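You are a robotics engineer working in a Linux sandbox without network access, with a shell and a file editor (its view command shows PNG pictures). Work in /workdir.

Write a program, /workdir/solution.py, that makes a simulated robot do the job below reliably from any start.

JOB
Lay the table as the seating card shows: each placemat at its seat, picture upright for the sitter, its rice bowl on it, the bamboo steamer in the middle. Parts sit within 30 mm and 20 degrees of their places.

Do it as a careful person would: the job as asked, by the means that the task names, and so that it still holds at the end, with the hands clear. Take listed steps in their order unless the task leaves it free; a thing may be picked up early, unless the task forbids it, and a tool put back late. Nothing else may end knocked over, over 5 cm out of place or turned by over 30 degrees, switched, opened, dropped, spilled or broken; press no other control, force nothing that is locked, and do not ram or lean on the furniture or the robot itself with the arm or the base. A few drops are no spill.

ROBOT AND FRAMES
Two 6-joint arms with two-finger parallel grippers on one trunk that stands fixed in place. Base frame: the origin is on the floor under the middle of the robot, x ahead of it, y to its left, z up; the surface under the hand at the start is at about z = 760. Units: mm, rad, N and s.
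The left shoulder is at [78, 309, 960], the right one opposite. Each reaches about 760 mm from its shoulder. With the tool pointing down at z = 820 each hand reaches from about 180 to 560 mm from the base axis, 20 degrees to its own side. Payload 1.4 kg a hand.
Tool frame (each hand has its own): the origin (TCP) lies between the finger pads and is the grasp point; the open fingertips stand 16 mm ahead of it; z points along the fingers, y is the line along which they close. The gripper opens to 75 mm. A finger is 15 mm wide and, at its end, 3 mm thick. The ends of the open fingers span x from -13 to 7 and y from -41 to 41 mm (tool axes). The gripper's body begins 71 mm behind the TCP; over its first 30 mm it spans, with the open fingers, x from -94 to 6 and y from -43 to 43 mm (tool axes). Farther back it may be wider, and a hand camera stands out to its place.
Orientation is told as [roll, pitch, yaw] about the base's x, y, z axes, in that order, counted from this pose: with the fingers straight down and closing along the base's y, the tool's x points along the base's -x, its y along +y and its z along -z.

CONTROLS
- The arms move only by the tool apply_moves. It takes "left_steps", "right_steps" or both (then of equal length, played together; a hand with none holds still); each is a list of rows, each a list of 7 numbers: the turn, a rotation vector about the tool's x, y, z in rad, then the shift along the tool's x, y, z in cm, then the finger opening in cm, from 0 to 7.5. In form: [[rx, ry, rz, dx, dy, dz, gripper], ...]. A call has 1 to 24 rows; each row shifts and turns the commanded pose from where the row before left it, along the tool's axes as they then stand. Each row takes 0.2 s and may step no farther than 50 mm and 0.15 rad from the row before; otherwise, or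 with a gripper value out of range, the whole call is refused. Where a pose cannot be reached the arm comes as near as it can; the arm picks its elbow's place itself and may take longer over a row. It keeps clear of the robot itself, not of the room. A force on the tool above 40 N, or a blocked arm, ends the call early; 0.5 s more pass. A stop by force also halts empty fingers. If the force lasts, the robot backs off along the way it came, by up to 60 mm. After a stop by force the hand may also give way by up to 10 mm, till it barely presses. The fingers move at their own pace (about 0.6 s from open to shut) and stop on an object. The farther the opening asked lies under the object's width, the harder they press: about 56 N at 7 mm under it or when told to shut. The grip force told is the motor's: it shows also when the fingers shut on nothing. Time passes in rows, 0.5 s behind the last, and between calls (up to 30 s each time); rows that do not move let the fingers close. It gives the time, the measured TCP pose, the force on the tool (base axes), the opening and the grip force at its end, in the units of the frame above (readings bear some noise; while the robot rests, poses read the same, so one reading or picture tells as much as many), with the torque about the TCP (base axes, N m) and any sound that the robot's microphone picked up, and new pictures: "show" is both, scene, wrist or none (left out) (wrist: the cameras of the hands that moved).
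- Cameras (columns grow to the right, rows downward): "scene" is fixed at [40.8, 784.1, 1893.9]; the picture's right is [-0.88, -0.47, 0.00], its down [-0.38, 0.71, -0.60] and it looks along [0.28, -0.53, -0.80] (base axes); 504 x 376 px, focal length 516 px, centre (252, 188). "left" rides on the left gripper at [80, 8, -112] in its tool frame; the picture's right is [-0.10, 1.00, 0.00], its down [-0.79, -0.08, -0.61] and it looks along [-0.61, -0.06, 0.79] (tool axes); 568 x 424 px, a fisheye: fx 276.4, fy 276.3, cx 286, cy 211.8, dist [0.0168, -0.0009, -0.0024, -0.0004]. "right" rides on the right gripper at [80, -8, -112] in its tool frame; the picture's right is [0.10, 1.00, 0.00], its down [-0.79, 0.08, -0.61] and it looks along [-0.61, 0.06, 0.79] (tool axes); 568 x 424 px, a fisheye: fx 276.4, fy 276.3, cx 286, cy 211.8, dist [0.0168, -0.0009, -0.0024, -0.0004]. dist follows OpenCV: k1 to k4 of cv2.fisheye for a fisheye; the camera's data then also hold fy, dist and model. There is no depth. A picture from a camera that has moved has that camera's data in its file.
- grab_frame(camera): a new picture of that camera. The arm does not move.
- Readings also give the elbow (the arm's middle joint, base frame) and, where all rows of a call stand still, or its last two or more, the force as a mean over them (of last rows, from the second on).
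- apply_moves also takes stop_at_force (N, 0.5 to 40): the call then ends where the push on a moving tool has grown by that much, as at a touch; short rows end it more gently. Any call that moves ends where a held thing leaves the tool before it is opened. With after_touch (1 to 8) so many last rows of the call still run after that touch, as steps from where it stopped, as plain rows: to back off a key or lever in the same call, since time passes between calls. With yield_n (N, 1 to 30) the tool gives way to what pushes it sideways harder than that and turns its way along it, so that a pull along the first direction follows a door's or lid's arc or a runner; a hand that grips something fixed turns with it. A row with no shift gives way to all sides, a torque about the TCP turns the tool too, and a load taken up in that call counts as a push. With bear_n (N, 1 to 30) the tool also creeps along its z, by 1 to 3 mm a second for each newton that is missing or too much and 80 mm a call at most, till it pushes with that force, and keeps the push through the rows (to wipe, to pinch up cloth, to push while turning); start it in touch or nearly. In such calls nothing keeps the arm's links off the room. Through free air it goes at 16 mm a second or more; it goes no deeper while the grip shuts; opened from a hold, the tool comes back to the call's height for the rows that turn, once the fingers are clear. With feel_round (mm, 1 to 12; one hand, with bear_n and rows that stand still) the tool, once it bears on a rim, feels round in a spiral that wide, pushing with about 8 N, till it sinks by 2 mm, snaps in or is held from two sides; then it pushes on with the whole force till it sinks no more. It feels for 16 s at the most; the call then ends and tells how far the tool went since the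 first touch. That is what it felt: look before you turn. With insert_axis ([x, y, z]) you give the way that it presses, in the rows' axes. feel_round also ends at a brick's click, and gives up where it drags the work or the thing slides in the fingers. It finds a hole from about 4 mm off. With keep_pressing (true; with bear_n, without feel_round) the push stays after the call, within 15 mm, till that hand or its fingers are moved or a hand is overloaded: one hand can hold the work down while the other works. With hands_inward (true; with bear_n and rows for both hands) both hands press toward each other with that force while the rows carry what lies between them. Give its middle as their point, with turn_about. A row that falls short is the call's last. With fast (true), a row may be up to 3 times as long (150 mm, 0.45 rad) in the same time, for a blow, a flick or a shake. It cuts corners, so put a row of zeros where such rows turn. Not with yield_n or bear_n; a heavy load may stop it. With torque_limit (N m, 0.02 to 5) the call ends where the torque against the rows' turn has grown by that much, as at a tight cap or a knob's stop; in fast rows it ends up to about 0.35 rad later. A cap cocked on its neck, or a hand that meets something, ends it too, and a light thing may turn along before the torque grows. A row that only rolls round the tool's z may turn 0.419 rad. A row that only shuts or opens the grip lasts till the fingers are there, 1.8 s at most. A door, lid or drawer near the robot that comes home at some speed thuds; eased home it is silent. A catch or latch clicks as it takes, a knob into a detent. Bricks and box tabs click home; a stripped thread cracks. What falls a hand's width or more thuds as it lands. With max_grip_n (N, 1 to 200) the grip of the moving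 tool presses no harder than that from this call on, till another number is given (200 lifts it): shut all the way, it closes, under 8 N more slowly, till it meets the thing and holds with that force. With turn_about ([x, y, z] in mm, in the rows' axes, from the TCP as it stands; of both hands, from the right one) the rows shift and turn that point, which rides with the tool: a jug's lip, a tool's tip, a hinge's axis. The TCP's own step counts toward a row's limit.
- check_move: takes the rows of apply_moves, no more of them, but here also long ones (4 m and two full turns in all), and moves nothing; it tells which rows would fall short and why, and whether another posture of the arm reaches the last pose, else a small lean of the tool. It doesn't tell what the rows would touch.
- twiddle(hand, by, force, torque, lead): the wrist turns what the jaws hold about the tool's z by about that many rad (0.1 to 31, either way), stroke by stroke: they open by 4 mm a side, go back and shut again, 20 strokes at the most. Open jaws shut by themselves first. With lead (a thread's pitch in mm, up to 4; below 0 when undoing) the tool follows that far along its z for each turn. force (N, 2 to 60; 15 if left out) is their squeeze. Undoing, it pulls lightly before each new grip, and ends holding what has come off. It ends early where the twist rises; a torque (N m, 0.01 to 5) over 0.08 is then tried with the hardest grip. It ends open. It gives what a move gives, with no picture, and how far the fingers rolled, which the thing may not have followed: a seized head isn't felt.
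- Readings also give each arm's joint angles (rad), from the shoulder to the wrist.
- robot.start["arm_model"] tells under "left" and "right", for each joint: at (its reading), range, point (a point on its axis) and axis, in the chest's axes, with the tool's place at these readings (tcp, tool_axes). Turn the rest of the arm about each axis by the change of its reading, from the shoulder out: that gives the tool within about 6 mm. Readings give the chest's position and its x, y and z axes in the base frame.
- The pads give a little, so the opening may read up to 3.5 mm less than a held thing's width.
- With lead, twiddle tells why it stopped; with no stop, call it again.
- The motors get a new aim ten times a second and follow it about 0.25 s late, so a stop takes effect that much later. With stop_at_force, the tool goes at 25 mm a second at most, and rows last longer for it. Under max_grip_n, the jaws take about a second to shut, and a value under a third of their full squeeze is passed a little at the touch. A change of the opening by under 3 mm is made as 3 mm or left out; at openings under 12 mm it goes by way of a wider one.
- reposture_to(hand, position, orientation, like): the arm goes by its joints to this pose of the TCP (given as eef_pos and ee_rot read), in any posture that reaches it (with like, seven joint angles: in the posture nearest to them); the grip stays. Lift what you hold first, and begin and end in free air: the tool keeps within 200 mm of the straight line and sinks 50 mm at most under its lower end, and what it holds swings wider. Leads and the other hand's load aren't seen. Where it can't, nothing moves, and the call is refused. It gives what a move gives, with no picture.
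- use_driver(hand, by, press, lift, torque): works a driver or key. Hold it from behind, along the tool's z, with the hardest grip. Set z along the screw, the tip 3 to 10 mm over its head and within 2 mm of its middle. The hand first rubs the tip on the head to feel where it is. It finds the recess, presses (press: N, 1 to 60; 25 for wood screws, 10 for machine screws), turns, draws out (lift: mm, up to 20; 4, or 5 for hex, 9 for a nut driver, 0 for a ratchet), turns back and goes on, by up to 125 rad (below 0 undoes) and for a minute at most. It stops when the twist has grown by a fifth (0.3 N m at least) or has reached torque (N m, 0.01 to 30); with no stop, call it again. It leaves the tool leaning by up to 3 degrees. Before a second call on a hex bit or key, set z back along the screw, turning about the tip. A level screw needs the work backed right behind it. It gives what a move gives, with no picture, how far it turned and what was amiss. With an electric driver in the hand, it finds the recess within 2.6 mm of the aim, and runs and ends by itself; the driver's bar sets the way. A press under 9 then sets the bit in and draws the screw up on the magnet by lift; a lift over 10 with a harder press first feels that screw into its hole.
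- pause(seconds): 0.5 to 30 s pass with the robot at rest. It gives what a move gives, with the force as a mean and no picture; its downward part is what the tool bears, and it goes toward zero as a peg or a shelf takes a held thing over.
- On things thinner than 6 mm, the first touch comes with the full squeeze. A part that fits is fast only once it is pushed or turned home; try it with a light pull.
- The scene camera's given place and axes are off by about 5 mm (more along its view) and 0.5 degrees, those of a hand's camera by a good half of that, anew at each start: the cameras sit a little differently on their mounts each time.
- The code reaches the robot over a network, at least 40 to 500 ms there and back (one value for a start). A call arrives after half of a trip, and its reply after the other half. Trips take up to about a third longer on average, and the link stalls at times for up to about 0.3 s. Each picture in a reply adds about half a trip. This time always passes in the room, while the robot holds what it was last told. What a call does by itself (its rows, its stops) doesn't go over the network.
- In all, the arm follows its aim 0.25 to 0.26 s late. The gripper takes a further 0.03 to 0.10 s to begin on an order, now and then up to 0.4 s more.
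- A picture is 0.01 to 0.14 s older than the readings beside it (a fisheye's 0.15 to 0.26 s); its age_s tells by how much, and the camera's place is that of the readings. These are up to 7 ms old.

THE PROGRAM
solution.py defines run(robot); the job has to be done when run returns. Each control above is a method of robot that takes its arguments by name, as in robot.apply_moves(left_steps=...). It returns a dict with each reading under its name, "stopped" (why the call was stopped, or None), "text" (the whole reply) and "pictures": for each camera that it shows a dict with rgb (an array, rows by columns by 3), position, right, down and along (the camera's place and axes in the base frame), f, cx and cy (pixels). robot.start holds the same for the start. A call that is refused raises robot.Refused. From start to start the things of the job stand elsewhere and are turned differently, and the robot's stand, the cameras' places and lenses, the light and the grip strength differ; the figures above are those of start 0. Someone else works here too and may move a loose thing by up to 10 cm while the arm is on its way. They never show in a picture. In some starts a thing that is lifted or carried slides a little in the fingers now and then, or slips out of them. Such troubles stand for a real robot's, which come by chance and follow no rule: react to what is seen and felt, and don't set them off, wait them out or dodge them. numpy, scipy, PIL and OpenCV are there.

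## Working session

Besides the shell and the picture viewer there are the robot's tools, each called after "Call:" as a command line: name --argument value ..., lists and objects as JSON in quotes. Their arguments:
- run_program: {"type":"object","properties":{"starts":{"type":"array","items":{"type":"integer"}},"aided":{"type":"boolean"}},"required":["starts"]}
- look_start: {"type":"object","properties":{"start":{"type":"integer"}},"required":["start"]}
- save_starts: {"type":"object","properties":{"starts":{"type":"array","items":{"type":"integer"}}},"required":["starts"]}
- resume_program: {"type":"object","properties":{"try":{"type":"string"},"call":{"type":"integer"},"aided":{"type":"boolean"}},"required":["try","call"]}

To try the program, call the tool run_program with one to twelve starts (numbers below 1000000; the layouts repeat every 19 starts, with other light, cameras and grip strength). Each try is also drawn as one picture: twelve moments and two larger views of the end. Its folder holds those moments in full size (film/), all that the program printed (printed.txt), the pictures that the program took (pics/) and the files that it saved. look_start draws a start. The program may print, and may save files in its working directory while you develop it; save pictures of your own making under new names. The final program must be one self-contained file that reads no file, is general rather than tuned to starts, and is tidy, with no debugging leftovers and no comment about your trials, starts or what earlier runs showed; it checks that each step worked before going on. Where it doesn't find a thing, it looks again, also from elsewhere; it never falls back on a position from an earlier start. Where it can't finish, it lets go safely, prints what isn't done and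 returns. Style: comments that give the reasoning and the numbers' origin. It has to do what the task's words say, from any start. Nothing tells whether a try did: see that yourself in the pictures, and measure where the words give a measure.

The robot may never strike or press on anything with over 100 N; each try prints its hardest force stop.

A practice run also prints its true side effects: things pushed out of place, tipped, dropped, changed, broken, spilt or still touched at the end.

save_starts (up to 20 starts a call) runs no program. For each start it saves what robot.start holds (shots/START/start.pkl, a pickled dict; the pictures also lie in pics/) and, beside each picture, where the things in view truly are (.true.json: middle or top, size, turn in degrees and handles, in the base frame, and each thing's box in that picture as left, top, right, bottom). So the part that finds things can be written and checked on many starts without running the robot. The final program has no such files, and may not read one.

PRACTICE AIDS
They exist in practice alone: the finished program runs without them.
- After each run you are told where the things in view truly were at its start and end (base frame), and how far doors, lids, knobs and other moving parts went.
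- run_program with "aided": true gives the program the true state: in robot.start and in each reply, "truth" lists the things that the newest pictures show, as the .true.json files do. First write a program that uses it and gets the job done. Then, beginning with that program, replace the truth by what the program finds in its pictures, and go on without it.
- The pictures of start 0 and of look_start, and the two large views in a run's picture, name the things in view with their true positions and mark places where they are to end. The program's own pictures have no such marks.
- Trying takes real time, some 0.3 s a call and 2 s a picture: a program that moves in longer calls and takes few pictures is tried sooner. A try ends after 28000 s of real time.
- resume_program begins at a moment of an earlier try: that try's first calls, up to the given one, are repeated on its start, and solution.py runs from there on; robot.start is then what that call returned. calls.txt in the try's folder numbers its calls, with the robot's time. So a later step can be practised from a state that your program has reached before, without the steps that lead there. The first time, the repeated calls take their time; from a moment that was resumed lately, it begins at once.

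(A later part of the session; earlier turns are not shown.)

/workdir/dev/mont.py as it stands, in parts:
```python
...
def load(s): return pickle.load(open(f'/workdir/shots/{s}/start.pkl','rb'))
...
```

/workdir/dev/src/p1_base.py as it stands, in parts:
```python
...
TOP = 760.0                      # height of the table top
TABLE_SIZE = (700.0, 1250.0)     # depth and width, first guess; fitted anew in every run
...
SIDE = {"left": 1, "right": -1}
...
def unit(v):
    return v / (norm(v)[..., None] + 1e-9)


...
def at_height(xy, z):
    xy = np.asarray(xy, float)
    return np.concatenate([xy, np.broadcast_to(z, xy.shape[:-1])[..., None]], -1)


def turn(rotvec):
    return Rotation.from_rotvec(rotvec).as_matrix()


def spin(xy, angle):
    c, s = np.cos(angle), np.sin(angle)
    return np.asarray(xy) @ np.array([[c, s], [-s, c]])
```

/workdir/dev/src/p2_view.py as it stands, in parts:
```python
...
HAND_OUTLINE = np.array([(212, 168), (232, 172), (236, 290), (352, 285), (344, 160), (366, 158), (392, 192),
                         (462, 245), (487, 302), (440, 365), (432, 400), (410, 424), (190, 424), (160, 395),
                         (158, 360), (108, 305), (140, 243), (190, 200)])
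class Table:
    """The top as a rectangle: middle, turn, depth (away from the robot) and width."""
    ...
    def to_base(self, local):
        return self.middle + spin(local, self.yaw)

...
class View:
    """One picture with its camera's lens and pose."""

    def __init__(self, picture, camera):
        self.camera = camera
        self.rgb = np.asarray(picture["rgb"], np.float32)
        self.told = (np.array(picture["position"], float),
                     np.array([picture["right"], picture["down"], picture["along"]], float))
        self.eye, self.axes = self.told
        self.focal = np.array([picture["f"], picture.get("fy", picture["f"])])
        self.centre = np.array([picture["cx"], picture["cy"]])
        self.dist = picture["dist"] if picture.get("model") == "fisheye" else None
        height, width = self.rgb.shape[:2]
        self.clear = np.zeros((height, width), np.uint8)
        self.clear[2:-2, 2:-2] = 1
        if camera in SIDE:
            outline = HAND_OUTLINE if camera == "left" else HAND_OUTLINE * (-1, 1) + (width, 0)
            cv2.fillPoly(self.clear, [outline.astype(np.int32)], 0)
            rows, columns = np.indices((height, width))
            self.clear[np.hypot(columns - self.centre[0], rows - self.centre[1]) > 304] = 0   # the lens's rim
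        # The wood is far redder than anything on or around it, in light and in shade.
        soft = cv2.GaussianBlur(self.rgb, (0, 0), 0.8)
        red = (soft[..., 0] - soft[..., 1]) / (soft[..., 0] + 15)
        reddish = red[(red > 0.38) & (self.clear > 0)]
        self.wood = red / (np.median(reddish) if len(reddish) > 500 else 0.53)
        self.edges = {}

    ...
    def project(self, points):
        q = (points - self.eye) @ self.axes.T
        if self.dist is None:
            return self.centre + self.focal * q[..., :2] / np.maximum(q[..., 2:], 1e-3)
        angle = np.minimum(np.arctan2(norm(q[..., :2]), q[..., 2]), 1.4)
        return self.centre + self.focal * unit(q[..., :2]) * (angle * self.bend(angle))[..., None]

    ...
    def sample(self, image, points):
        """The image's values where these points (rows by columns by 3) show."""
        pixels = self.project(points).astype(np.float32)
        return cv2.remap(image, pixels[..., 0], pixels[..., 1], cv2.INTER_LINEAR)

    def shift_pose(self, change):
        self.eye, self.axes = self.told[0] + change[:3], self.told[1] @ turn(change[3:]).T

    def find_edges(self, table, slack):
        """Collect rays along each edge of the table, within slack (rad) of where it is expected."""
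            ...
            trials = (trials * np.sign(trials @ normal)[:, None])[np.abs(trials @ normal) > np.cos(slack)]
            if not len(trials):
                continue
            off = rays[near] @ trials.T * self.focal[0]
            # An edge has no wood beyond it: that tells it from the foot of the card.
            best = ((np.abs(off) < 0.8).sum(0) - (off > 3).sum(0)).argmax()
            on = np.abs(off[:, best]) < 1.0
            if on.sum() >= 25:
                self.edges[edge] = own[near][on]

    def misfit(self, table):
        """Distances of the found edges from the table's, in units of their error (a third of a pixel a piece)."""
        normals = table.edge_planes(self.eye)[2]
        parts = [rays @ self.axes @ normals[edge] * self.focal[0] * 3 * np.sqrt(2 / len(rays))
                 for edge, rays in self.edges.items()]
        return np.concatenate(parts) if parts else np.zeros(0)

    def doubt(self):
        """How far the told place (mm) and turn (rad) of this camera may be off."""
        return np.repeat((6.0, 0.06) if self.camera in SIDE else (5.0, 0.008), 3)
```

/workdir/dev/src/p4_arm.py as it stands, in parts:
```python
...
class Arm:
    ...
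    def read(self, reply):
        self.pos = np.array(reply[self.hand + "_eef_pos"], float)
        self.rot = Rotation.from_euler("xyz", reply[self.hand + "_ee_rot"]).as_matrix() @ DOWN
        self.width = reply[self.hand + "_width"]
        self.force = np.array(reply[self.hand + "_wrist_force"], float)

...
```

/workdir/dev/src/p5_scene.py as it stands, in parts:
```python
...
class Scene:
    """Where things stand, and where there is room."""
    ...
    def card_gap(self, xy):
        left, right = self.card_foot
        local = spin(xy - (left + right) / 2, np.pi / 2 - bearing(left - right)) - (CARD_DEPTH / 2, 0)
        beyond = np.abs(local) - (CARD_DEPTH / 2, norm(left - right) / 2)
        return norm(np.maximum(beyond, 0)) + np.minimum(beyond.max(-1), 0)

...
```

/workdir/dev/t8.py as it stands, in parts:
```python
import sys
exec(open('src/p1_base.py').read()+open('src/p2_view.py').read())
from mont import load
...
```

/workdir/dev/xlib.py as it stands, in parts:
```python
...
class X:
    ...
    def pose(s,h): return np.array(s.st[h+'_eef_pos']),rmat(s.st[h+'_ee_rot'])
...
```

```bash
cd /workdir/dev; python - <<'E'
p='src/p2_view.py'; s=open(p).read()
s=s.replace('''    """One picture with its camera's lens and pose."""

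    def __init__(self, picture, camera):
        self.camera = camera
''','''    """One picture of a hand's camera. Its pose as told is off by some degrees, about the fingertips."""

    def __init__(self, picture, hand, pivot):
        self.hand, self.pivot = hand, pivot
''')
s=s.replace('''        self.focal = np.array([picture["f"], picture.get("fy", picture["f"])])''','''        self.focal = np.array([picture["f"], picture["fy"]])''')
s=s.replace('''picture["dist"] if picture.get("model") == "fisheye" else None''','''picture["dist"]''')
a=s.index("        self.clear = np.zeros"); b=s.index("        # The wood is far")
s=s[:a]+'''        rows, columns = np.indices((height, width))
        self.clear = (np.hypot(columns - self.centre[0], rows - self.centre[1]) < 304).astype(np.uint8)   # lens's rim
        self.clear[:2] = self.clear[-2:] = self.clear[:, :2] = self.clear[:, -2:] = 0
        outline = HAND_OUTLINE if hand == "left" else HAND_OUTLINE * (-1, 1) + (width, 0)
        cv2.fillPoly(self.clear, [outline.astype(np.int32)], 0)
'''+s[b:]
s=s.replace('''        if self.dist is None:
            return self.centre + self.focal * q[..., :2] / np.maximum(q[..., 2:], 1e-3)
''','').replace('''        if self.dist is None:
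            return unit(at_height(q, 1.0))
''','')
s=s.replace('''        self.eye, self.axes = self.told[0] + change[:3], self.told[1] @ turn(change[3:]).T
''','''        self.change, rot = change, turn(change[3:])
        self.eye, self.axes = self.pivot + rot @ (self.told[0] - self.pivot) + change[:3], self.told[1] @ rot.T
''').replace("        self.eye, self.axes = self.told\n","        self.shift_pose(np.zeros(6))\n")
a=s.index("    def doubt(self)")
s=s[:a].rstrip()+'''


POSE_DOUBT = np.array([4.0, 4.0, 4.0, 0.05, 0.05, 0.05])      # mm and rad, as the robot's description gives them


def fit_views(views, table, table_doubt=None):
    """Correct the views' poses by the table's edges, and the table too if its doubt is given."""
    doubt = np.concatenate([POSE_DOUBT] * len(views) + ([] if table_doubt is None else [table_doubt]))

    def apply(x):
        for view, change in zip(views, x[:6 * len(views)].reshape(-1, 6) * POSE_DOUBT):
            view.shift_pose(change)
        return table if table_doubt is None else Table(table.values + x[-5:] * table_doubt)

    def misfits(x):
        fitted = apply(x)
        return np.concatenate([x] + [part for view in views for part in view.misfit(fitted).values()])

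    x = np.zeros(len(doubt))
    for slack in (0.2, 0.08, 0.04) if table_doubt is not None else (0.14, 0.04):
        fitted = apply(x)
        for view in views:
            view.find_edges(fitted, slack)
        # Drop what can't be an edge: the one whose loss helps most, while the view fits badly.
        while True:
            x = least_squares(misfits, x, method="lm", max_nfev=8 * len(x)).x
            fitted = apply(x)
            worst = max(views, key=lambda view: view.strain(fitted))
            if worst.strain(fitted) < 30 or not worst.edges:
                break
            del worst.edges[min(worst.edges, key=lambda edge: worst.strain_without(edge, fitted))]
    return fitted


'''
s=s.replace('''        parts = [rays @ self.axes @ normals[edge] * self.focal[0] * 3 * np.sqrt(2 / len(rays))
                 for edge, rays in self.edges.items()]
        return np.concatenate(parts) if parts else np.zeros(0)
''','''        return {edge: rays @ self.axes @ normals[edge] * self.focal[0] * 3 for edge, rays in self.edges.items()}

    def strain(self, table):
        return sum(part @ part for part in [self.change / POSE_DOUBT, *self.misfit(table).values()])

    def strain_without(self, edge, table):
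        def misfits(x):
            self.shift_pose(x * POSE_DOUBT)
            return np.concatenate([x] + [part for other, part in self.misfit(table).items() if other != edge])

        return least_squares(misfits, np.zeros(6), method="lm").cost
''')
s=s.replace('''                self.edges[edge] = own[near][on]
''','''                # Two points stand for the line: the means of its halves.
                line = own[near][on]
                order = (line @ self.axes @ (second - first)).argsort()
                self.edges[edge] = unit(np.array([half.mean(0) for half in np.array_split(line[order], 2)]))
''').replace("(a third of a pixel a piece)","(a third of a pixel)")
open(p,'w').write(s)
E
cat > ds.py <<'E'
import pickle,glob,os
exec(''.join(open(f'/workdir/dev/src/{f}').read() for f in sorted(os.listdir('/workdir/dev/src')) if f.endswith('.py')))
def DBG(*a): pass
np.set_printoptions(precision=1,suppress=True,linewidth=200)
def views_of(path):
    out=[]
    for e in pickle.load(open(path,'rb')):
        p=dict(e['pic']); p['rgb']=cv2.imdecode(p['rgb'],1)
        v=View(p,e['hand'],np.array(e['pos'])); v.tag=e['tag']; v.truth=e.get('truth'); v.entry=e; out.append(v)
    return out
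SURV={int(f.split('start')[1].split('/')[0]):f for f in glob.glob('/workdir/runs/020_start*/survey.pkl')}
SURV=dict(sorted(SURV.items()))
def fit_table(vs): return fit_views([v for v in vs if v.tag!='card'],Table([545,0,0.0,*TABLE_SIZE]),np.array([100,100,.2,15,15]))
E
cat > t13.py <<'E'
from ds import *
import time
SE=[(0,245),(0,27),(-497,11),(497,11),(-277,-142),(277,-142)]
for s,f in SURV.items():
    vs=views_of(f); t0=time.time(); t=fit_table(vs)
    card=[q for v in vs for q in v.truth if 'card' in q['name']]
    print(s,t.middle,round(t.yaw*57.3,2),t.size,f'{time.time()-t0:.1f}s',' '.join(f"{''.join(map(str,v.edges))}:{v.strain(t):.0f}" for v in vs if v.tag!='card'))
    for h in SIDE:
        c=np.array([v.change for v in vs if v.hand==h and v.tag!='card']); c[:,3:]*=57.3; print('     ',h,c.mean(0),c.std(0))
    if card:
        c=card[0]; xy=np.array(c['centre'][:2]); yaw=np.radians(c['yaw']+90)
        foot=xy+spin(np.array([(-62,170),(-62,-170)]),yaw); sc=Scene(t,foot,[],None)
        print('      card local',spin(xy-t.middle,-t.yaw),round((yaw-t.yaw)*57.3),'gaps',[round(sc.card_gap(t.to_base(np.array([-v,-u])))-85) for u,v in SE[4:]])
E
python t13.py
```

```text
1 [571.4 -10. ] 3.88 [ 699.8 1240.7] 0.7s 01:1 02:1 03:1 03:1 03:1 023:1 01:0 12:0
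      left [-0.1  0.4  0.5 -0.8 -1.4  1.5] [0.3 0.5 0.5 0.6 0.7 0.6]
      right [ 0.1 -0.4 -0.6 -0.4  0.8 -0.9] [0.9 0.3 1.2 0.8 0.6 0.3]
      card local [231.2  90.6] 10 gaps [-56, 113]
2 [564.7 -14.7] 4.2 [ 694.9 1246.9] 0.6s 01:4 02:3 03:3 03:3 03:3 023:3 01:2 12:1
      left [-0.3  0.2  1.8 -0.6 -3.7 -0.9] [1.6 1.2 1.  1.7 1.  0.8]
      right [ 0.3 -0.2 -1.8 -1.9  2.5  1.1] [1.3 0.3 1.5 1.6 0.8 0.5]
      card local [229.8  39. ] 9 gaps [-6, 63]
4 [565.4 -14.9] 3.57 [ 696.4 1241.7] 0.8s 01:1 02:1 03:1 03:1 03:1 023:1 01:0 012:0
      left [-0.   0.2  1.1 -0.1 -1.7  0.7] [0.8 0.3 0.6 0.8 0.3 0.5]
      right [ 0.  -0.2 -0.8 -0.5  1.3  0.2] [0.9 0.1 0.9 0.9 0.4 0. ]
      card local [191.9  96.2] -3 gaps [-77, 120]
5 [520.4  46.2] 5.3 [ 709.7 1243.6] 0.6s 01:2 02:1 03:1 3:0 01:0 023:1 01:0 12:1
      left [ 0.2  0.3 -0.8  1.9 -0.3 -0.2] [1.  0.1 0.9 0.7 1.1 0.5]
      right [-0.2 -0.3  0.5 -0.1 -0.4 -1. ] [1.1 0.5 0.8 1.1 0.6 0.3]
      card local [180.3 -77.2] -8 gaps [92, -52]
8 [515.6  39.3] 1.04 [ 681.8 1223.2] 0.4s 01:3 02:1 03:3 3:1 0:1 023:4 01:6 01:27
      left [ 0.1  0.3  0.  -2.9 -0.9  0. ] [0.9 0.8 1.7 0.8 1.6 1.4]
      right [-0.1 -0.3  1.6  2.1 -4.3 -1.6] [1.5 4.9 4.6 1.7 4.1 1.9]
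      card local [239.4 -61.7] 4 gaps [90, -22]
10 [518.  -15.3] 2.72 [ 697.3 1242.6] 0.8s 01:1 02:3 03:1 3:0 03:1 023:5 01:1 12:1
      left [-1.3  0.2  1.3 -0.8 -0.4 -1.1] [2.2 0.5 2.  0.3 0.6 0.8]
      right [ 1.3 -0.2 -1.2 -1.4 -1.1 -0.2] [2.2 0.3 3.1 0.6 0.9 0.4]
      card local [230.  -26.6] 0 gaps [51, -1]
12 [526.6 -66.9] 3.34 [ 709.6 1251.2] 0.6s 01:1 02:2 03:1 3:1 03:2 023:4 01:2 12:1
      left [-0.5  0.1  1.   0.1 -0.3  2.2] [1.3 0.3 1.  0.8 0.7 0.1]
      right [ 0.5 -0.1 -1.7  0.5  2.5 -1.8] [2.  0.3 2.  1.7 0.7 0.1]
      card local [190.9  71.9] 1 gaps [-49, 93]
15 [568.6 -10.5] 4.42 [ 697.8 1242.3] 0.7s 01:2 02:1 03:1 3:1 03:1 023:1 01:0 12:0
      left [ 0.1  0.  -1.   0.8  1.1 -1.8] [1.  0.1 0.9 1.2 0.6 0.2]
      right [-0.1 -0.   1.4  0.2 -0.9  0.8] [1.4 0.5 1.  0.2 0.5 0.2]
      card local [200.2 -63.1] -6 gaps [80, -36]
16 [519.5 -14.8] 3.68 [ 702.5 1246.8] 0.9s 01:2 02:2 03:2 03:2 03:5 023:4 01:2 12:3
      left [ 0.5  0.3  0.3  0.6 -2.6  2.6] [0.5 0.4 0.5 1.5 0.5 0.3]
      right [-0.5 -0.3 -0.7 -2.3  3.3  0. ] [1.3 0.2 1.4 2.1 1.  0.9]
      card local [207.8 -79.7] 4 gaps [106, -56]
18 [520.7  40. ] 5.62 [ 703.2 1244.9] 0.6s 01:3 02:1 03:1 03:1 0:1 023:7 01:2 02:9
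      left [-0.8  0.3 -0.2  1.1  0.8 -1.7] [0.8 0.4 1.8 1.5 1.1 0.4]
      right [ 0.8 -0.3 -0.2 -1.6 -2.1  2.1] [3.1 0.4 3.  1.  2.7 2. ]
      card local [246.1 -75.5] 2 gaps [103, -28]
```

```bash
cd /workdir/dev
cat > t14.py <<'E'
from ds import *
ims=[]
for s in (4,16,8):
    vs=views_of(SURV[s]); t=fit_table(vs)
    a,b=np.meshgrid(np.arange(350,-350,-2.),np.arange(620,-620,-2.),indexing='ij'); xy=t.to_base(np.stack([a,b],-1))
    for k in (0,5,6):
        v=vs[k]; im=v.sample(v.rgb*(0.4+0.6*v.clear[...,None]).astype(np.float32),at_height(xy,TOP+4))[:,:,::-1].astype(np.uint8).copy()
        for q in v.truth:
            if 'mat' in q['name']:
                l=spin(np.array(q['centre'][:2])-t.middle,-t.yaw); cv2.circle(im,(int((620-l[1])/2),int((350-l[0])/2)),2,(0,255,0),-1)
        cv2.putText(im,f'{s} {v.hand} {v.tag}',(5,25),0,0.7,(0,255,255),2); ims.append(im)
cv2.imwrite('a.png',np.vstack([np.hstack(ims[i:i+3]) for i in range(0,9,3)]))
E
python t14.py
```

```text
(no output)
```

View /workdir/dev/a.png

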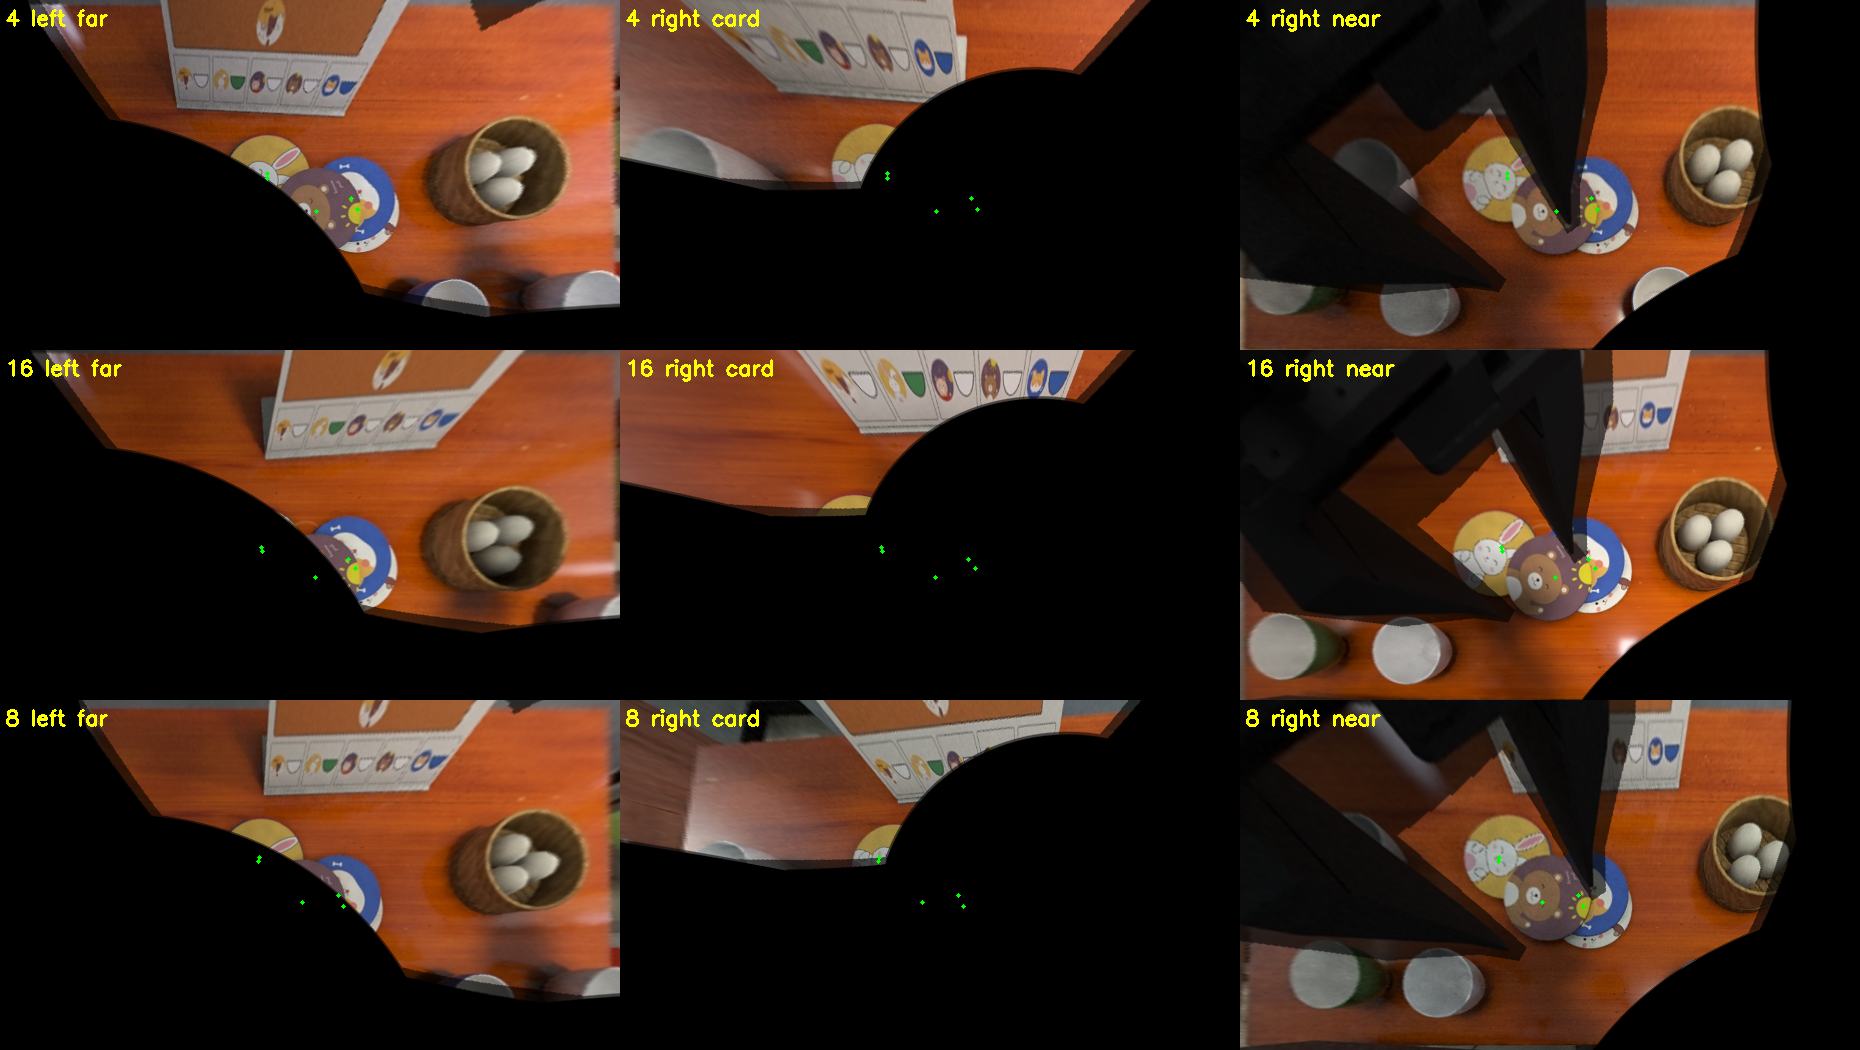

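```bash
cd /workdir; ls dev dev/src runs; cat dev/src/p1_base.py dev/src/p2_view.py
```

```text
dev:
a.png
build_x.sh
cam.py
ds.py
e1.py
kin.py
m0.png
m1.png
mont.py
src
t1.py
t10.py
t11.py
t12.py
t13.py
t14.py
t2.py
t3.py
t4.py
t5.py
t6.py
t7.py
t8.py
t9.py
tr.py
xl2.py
xlib.py

dev/src:
p1_base.py
p2_view.py
p4_arm.py
p5_scene.py
p6_acts.py
p7_look.py

runs:
002_start1
003_start0
004_start0
005_start0
006_start0
007_start0
008_start0
009_start0
010_start0
011_start0
012_start0
013_start0
014_start0
015_start0
016_start0
017_start0
018_start1
019_start0
019_start1
019_start2
019_start3
020_start1
020_start10
020_start12
020_start15
020_start16
020_start18
020_start2
020_start4
020_start5
020_start8
import cv2
import numpy as np
from scipy.optimize import least_squares
from scipy.sparse import coo_matrix
from scipy.sparse.csgraph import dijkstra
from scipy.spatial.transform import Rotation

TOP = 760.0                      # height of the table top
TABLE_SIZE = (700.0, 1250.0)     # depth and width, first guess; fitted anew in every run
MAT_R, MAT_H = 85.0, 4.0         # sizes of the things, mm
BOWL_R, BOWL_H = 57.0, 58.0
STEAMER_R, STEAMER_H = 88.0, 52.0
PLATE_X, PLATE_Y, PLATE_Z = 165.0, 410.0, 842.0     # the plate that carries the arms
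SIDE = {"left": 1, "right": -1}
UP = np.array([0.0, 0.0, 1.0])


def norm(v):
    return np.linalg.norm(v, axis=-1)


def unit(v):
    return v / (norm(v)[..., None] + 1e-9)


def towards(angle):
    return np.stack([np.cos(angle), np.sin(angle)], -1)


def bearing(v):
    return np.arctan2(v[..., 1], v[..., 0])


def wrap(angle):
    return (angle + np.pi) % (2 * np.pi) - np.pi


def at_height(xy, z):
    xy = np.asarray(xy, float)
    return np.concatenate([xy, np.broadcast_to(z, xy.shape[:-1])[..., None]], -1)


def turn(rotvec):
    return Rotation.from_rotvec(rotvec).as_matrix()


def spin(xy, angle):
    c, s = np.cos(angle), np.sin(angle)
    return np.asarray(xy) @ np.array([[c, s], [-s, c]])


# ---------------------------------------------------------------- pictures and the table

# Outline of the open left hand in its own picture, with 8 px to spare; the right is its mirror image.
HAND_OUTLINE = np.array([(212, 168), (232, 172), (236, 290), (352, 285), (344, 160), (366, 158), (392, 192),
                         (462, 245), (487, 302), (440, 365), (432, 400), (410, 424), (190, 424), (160, 395),
                         (158, 360), (108, 305), (140, 243), (190, 200)])


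class Table:
    """The top as a rectangle: middle, turn, depth (away from the robot) and width."""

    def __init__(self, values):
        self.values = np.array(values, float)
        self.middle, self.yaw, self.size = self.values[:2], self.values[2], self.values[3:]

    def to_base(self, local):
        return self.middle + spin(local, self.yaw)

    def margin(self, xy):
        """How far inside the nearest edge a point lies."""
        return (self.size / 2 - np.abs(spin(xy - self.middle, -self.yaw))).min(-1)

    def edge_planes(self, eye):
        """For each edge its ends as seen from the eye, and the normal of their plane, pointing off the table."""
        corners = self.to_base(np.array([(1, 1), (1, -1), (-1, -1), (-1, 1)]) * self.size / 2)
        first = at_height(corners, TOP) - eye
        second = np.roll(first, -1, 0)
        return unit(first), unit(second), -unit(np.cross(first, second))


class View:
    """One picture of a hand's camera. Its pose as told is off by some degrees, about the fingertips."""

    def __init__(self, picture, hand, pivot):
        self.hand, self.pivot = hand, pivot
        self.rgb = np.asarray(picture["rgb"], np.float32)
        self.told = (np.array(picture["position"], float),
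                     np.array([picture["right"], picture["down"], picture["along"]], float))
        self.shift_pose(np.zeros(6))
        self.focal = np.array([picture["f"], picture["fy"]])
        self.centre = np.array([picture["cx"], picture["cy"]])
        self.dist = picture["dist"]
        height, width = self.rgb.shape[:2]
        rows, columns = np.indices((height, width))
        self.clear = (np.hypot(columns - self.centre[0], rows - self.centre[1]) < 304).astype(np.uint8)   # lens's rim
        self.clear[:2] = self.clear[-2:] = self.clear[:, :2] = self.clear[:, -2:] = 0
        outline = HAND_OUTLINE if hand == "left" else HAND_OUTLINE * (-1, 1) + (width, 0)
        cv2.fillPoly(self.clear, [outline.astype(np.int32)], 0)
        # The wood is far redder than anything on or around it, in light and in shade.
        soft = cv2.GaussianBlur(self.rgb, (0, 0), 0.8)
        red = (soft[..., 0] - soft[..., 1]) / (soft[..., 0] + 15)
        reddish = red[(red > 0.38) & (self.clear > 0)]
        self.wood = red / (np.median(reddish) if len(reddish) > 500 else 0.53)
        self.edges = {}

    def bend(self, angle):
        return 1 + sum(k * angle ** (2 * i + 2) for i, k in enumerate(self.dist))

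    def project(self, points):
        q = (points - self.eye) @ self.axes.T
        angle = np.minimum(np.arctan2(norm(q[..., :2]), q[..., 2]), 1.4)
        return self.centre + self.focal * unit(q[..., :2]) * (angle * self.bend(angle))[..., None]

    def own_rays(self, pixels):
        """Unit rays in the camera's own axes."""
        q = (pixels - self.centre) / self.focal
        angle = norm(q)
        for _ in range(4):
            angle = norm(q) / self.bend(angle)
        return at_height(unit(q) * np.sin(angle)[..., None], np.cos(angle))

    def sample(self, image, points):
        """The image's values where these points (rows by columns by 3) show."""
        pixels = self.project(points).astype(np.float32)
        return cv2.remap(image, pixels[..., 0], pixels[..., 1], cv2.INTER_LINEAR)

    def shift_pose(self, change):
        self.change, rot = change, turn(change[3:])
        self.eye, self.axes = self.pivot + rot @ (self.told[0] - self.pivot) + change[:3], self.told[1] @ rot.T

    def find_edges(self, table, slack):
        """Collect rays along each edge of the table, within slack (rad) of where it is expected."""
        self.edges = {}
        mask = cv2.morphologyEx((self.wood > 0.55).astype(np.uint8), cv2.MORPH_OPEN, np.ones((3, 3)))
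        count, labels, stats, _ = cv2.connectedComponentsWithStats(mask * self.clear)
        if count < 2:
            return
        mask = (labels == 1 + stats[1:, cv2.CC_STAT_AREA].argmax()).astype(np.uint8)
        border = (mask > cv2.erode(mask, np.ones((3, 3)))) & (cv2.erode(self.clear, np.ones((5, 5))) > 0)
        soft = cv2.GaussianBlur(self.wood, (0, 0), 1.0)
        slope = np.stack(np.gradient(soft)[::-1], -1)[border]
        pixels = np.argwhere(border)[:, ::-1]
        sharp = norm(slope) > 0.08                  # the border of a glare is much softer than an edge
        slope, pixels, level = slope[sharp], pixels[sharp], soft[border][sharp]
        pixels = pixels + slope * ((0.5 - level) / norm(slope) ** 2)[:, None]
        own = self.own_rays(pixels)
        rays = own @ self.axes
        outward = unit(self.own_rays(pixels - unit(slope)) @ self.axes - rays)
        crossing = self.eye + rays * ((PLATE_Z - self.eye[2]) / np.minimum(rays[:, 2], -1e-3))[:, None]
        outward[(crossing[:, 0] < PLATE_X + 12) & (np.abs(crossing[:, 1]) < PLATE_Y + 20)] = 0   # the plate's edge
        rng = np.random.default_rng(0)
        for edge, (first, second, normal) in enumerate(zip(*table.edge_planes(self.eye))):
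            near = ((np.abs(rays @ normal) < slack) & (outward @ normal > 0.9)
                    & (np.cross(rays, first) @ normal > -slack) & (np.cross(second, rays) @ normal > -slack))
            if near.sum() < 25:
                continue
            pairs = rays[near][rng.integers(near.sum(), size=(2, 150))]
            trials = unit(np.cross(*pairs))
            trials = (trials * np.sign(trials @ normal)[:, None])[np.abs(trials @ normal) > np.cos(slack)]
            if not len(trials):
                continue
            off = rays[near] @ trials.T * self.focal[0]
            # An edge has no wood beyond it: that tells it from the foot of the card.
            best = ((np.abs(off) < 0.8).sum(0) - (off > 3).sum(0)).argmax()
            on = np.abs(off[:, best]) < 1.0
            if on.sum() >= 25:
                # Two points stand for the line: the means of its halves.
                line = own[near][on]
                order = (line @ self.axes @ (second - first)).argsort()
                self.edges[edge] = unit(np.array([half.mean(0) for half in np.array_split(line[order], 2)]))

    def misfit(self, table):
        """Distances of the found edges from the table's, in units of their error (a third of a pixel)."""
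        normals = table.edge_planes(self.eye)[2]
        return {edge: rays @ self.axes @ normals[edge] * self.focal[0] * 3 for edge, rays in self.edges.items()}

    def strain(self, table):
        return sum(part @ part for part in [self.change / POSE_DOUBT, *self.misfit(table).values()])

    def strain_without(self, edge, table):
        def misfits(x):
            self.shift_pose(x * POSE_DOUBT)
            return np.concatenate([x] + [part for other, part in self.misfit(table).items() if other != edge])

        return least_squares(misfits, np.zeros(6), method="lm").cost


POSE_DOUBT = np.array([4.0, 4.0, 4.0, 0.05, 0.05, 0.05])      # mm and rad, as the robot's description gives them


def fit_views(views, table, table_doubt=None):
    """Correct the views' poses by the table's edges, and the table too if its doubt is given."""
    doubt = np.concatenate([POSE_DOUBT] * len(views) + ([] if table_doubt is None else [table_doubt]))

    def apply(x):
        for view, change in zip(views, x[:6 * len(views)].reshape(-1, 6) * POSE_DOUBT):
            view.shift_pose(change)
        return table if table_doubt is None else Table(table.values + x[-5:] * table_doubt)

    def misfits(x):
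        fitted = apply(x)
        return np.concatenate([x] + [part for view in views for part in view.misfit(fitted).values()])

    x = np.zeros(len(doubt))
    for slack in (0.2, 0.08, 0.04) if table_doubt is not None else (0.14, 0.04):
        fitted = apply(x)
        for view in views:
            view.find_edges(fitted, slack)
        # Drop what can't be an edge: the one whose loss helps most, while the view fits badly.
        while True:
            x = least_squares(misfits, x, method="lm", max_nfev=8 * len(x)).x
            fitted = apply(x)
            worst = max(views, key=lambda view: view.strain(fitted))
            if worst.strain(fitted) < 30 or not worst.edges:
                break
            del worst.edges[min(worst.edges, key=lambda edge: worst.strain_without(edge, fitted))]
    return fitted
```

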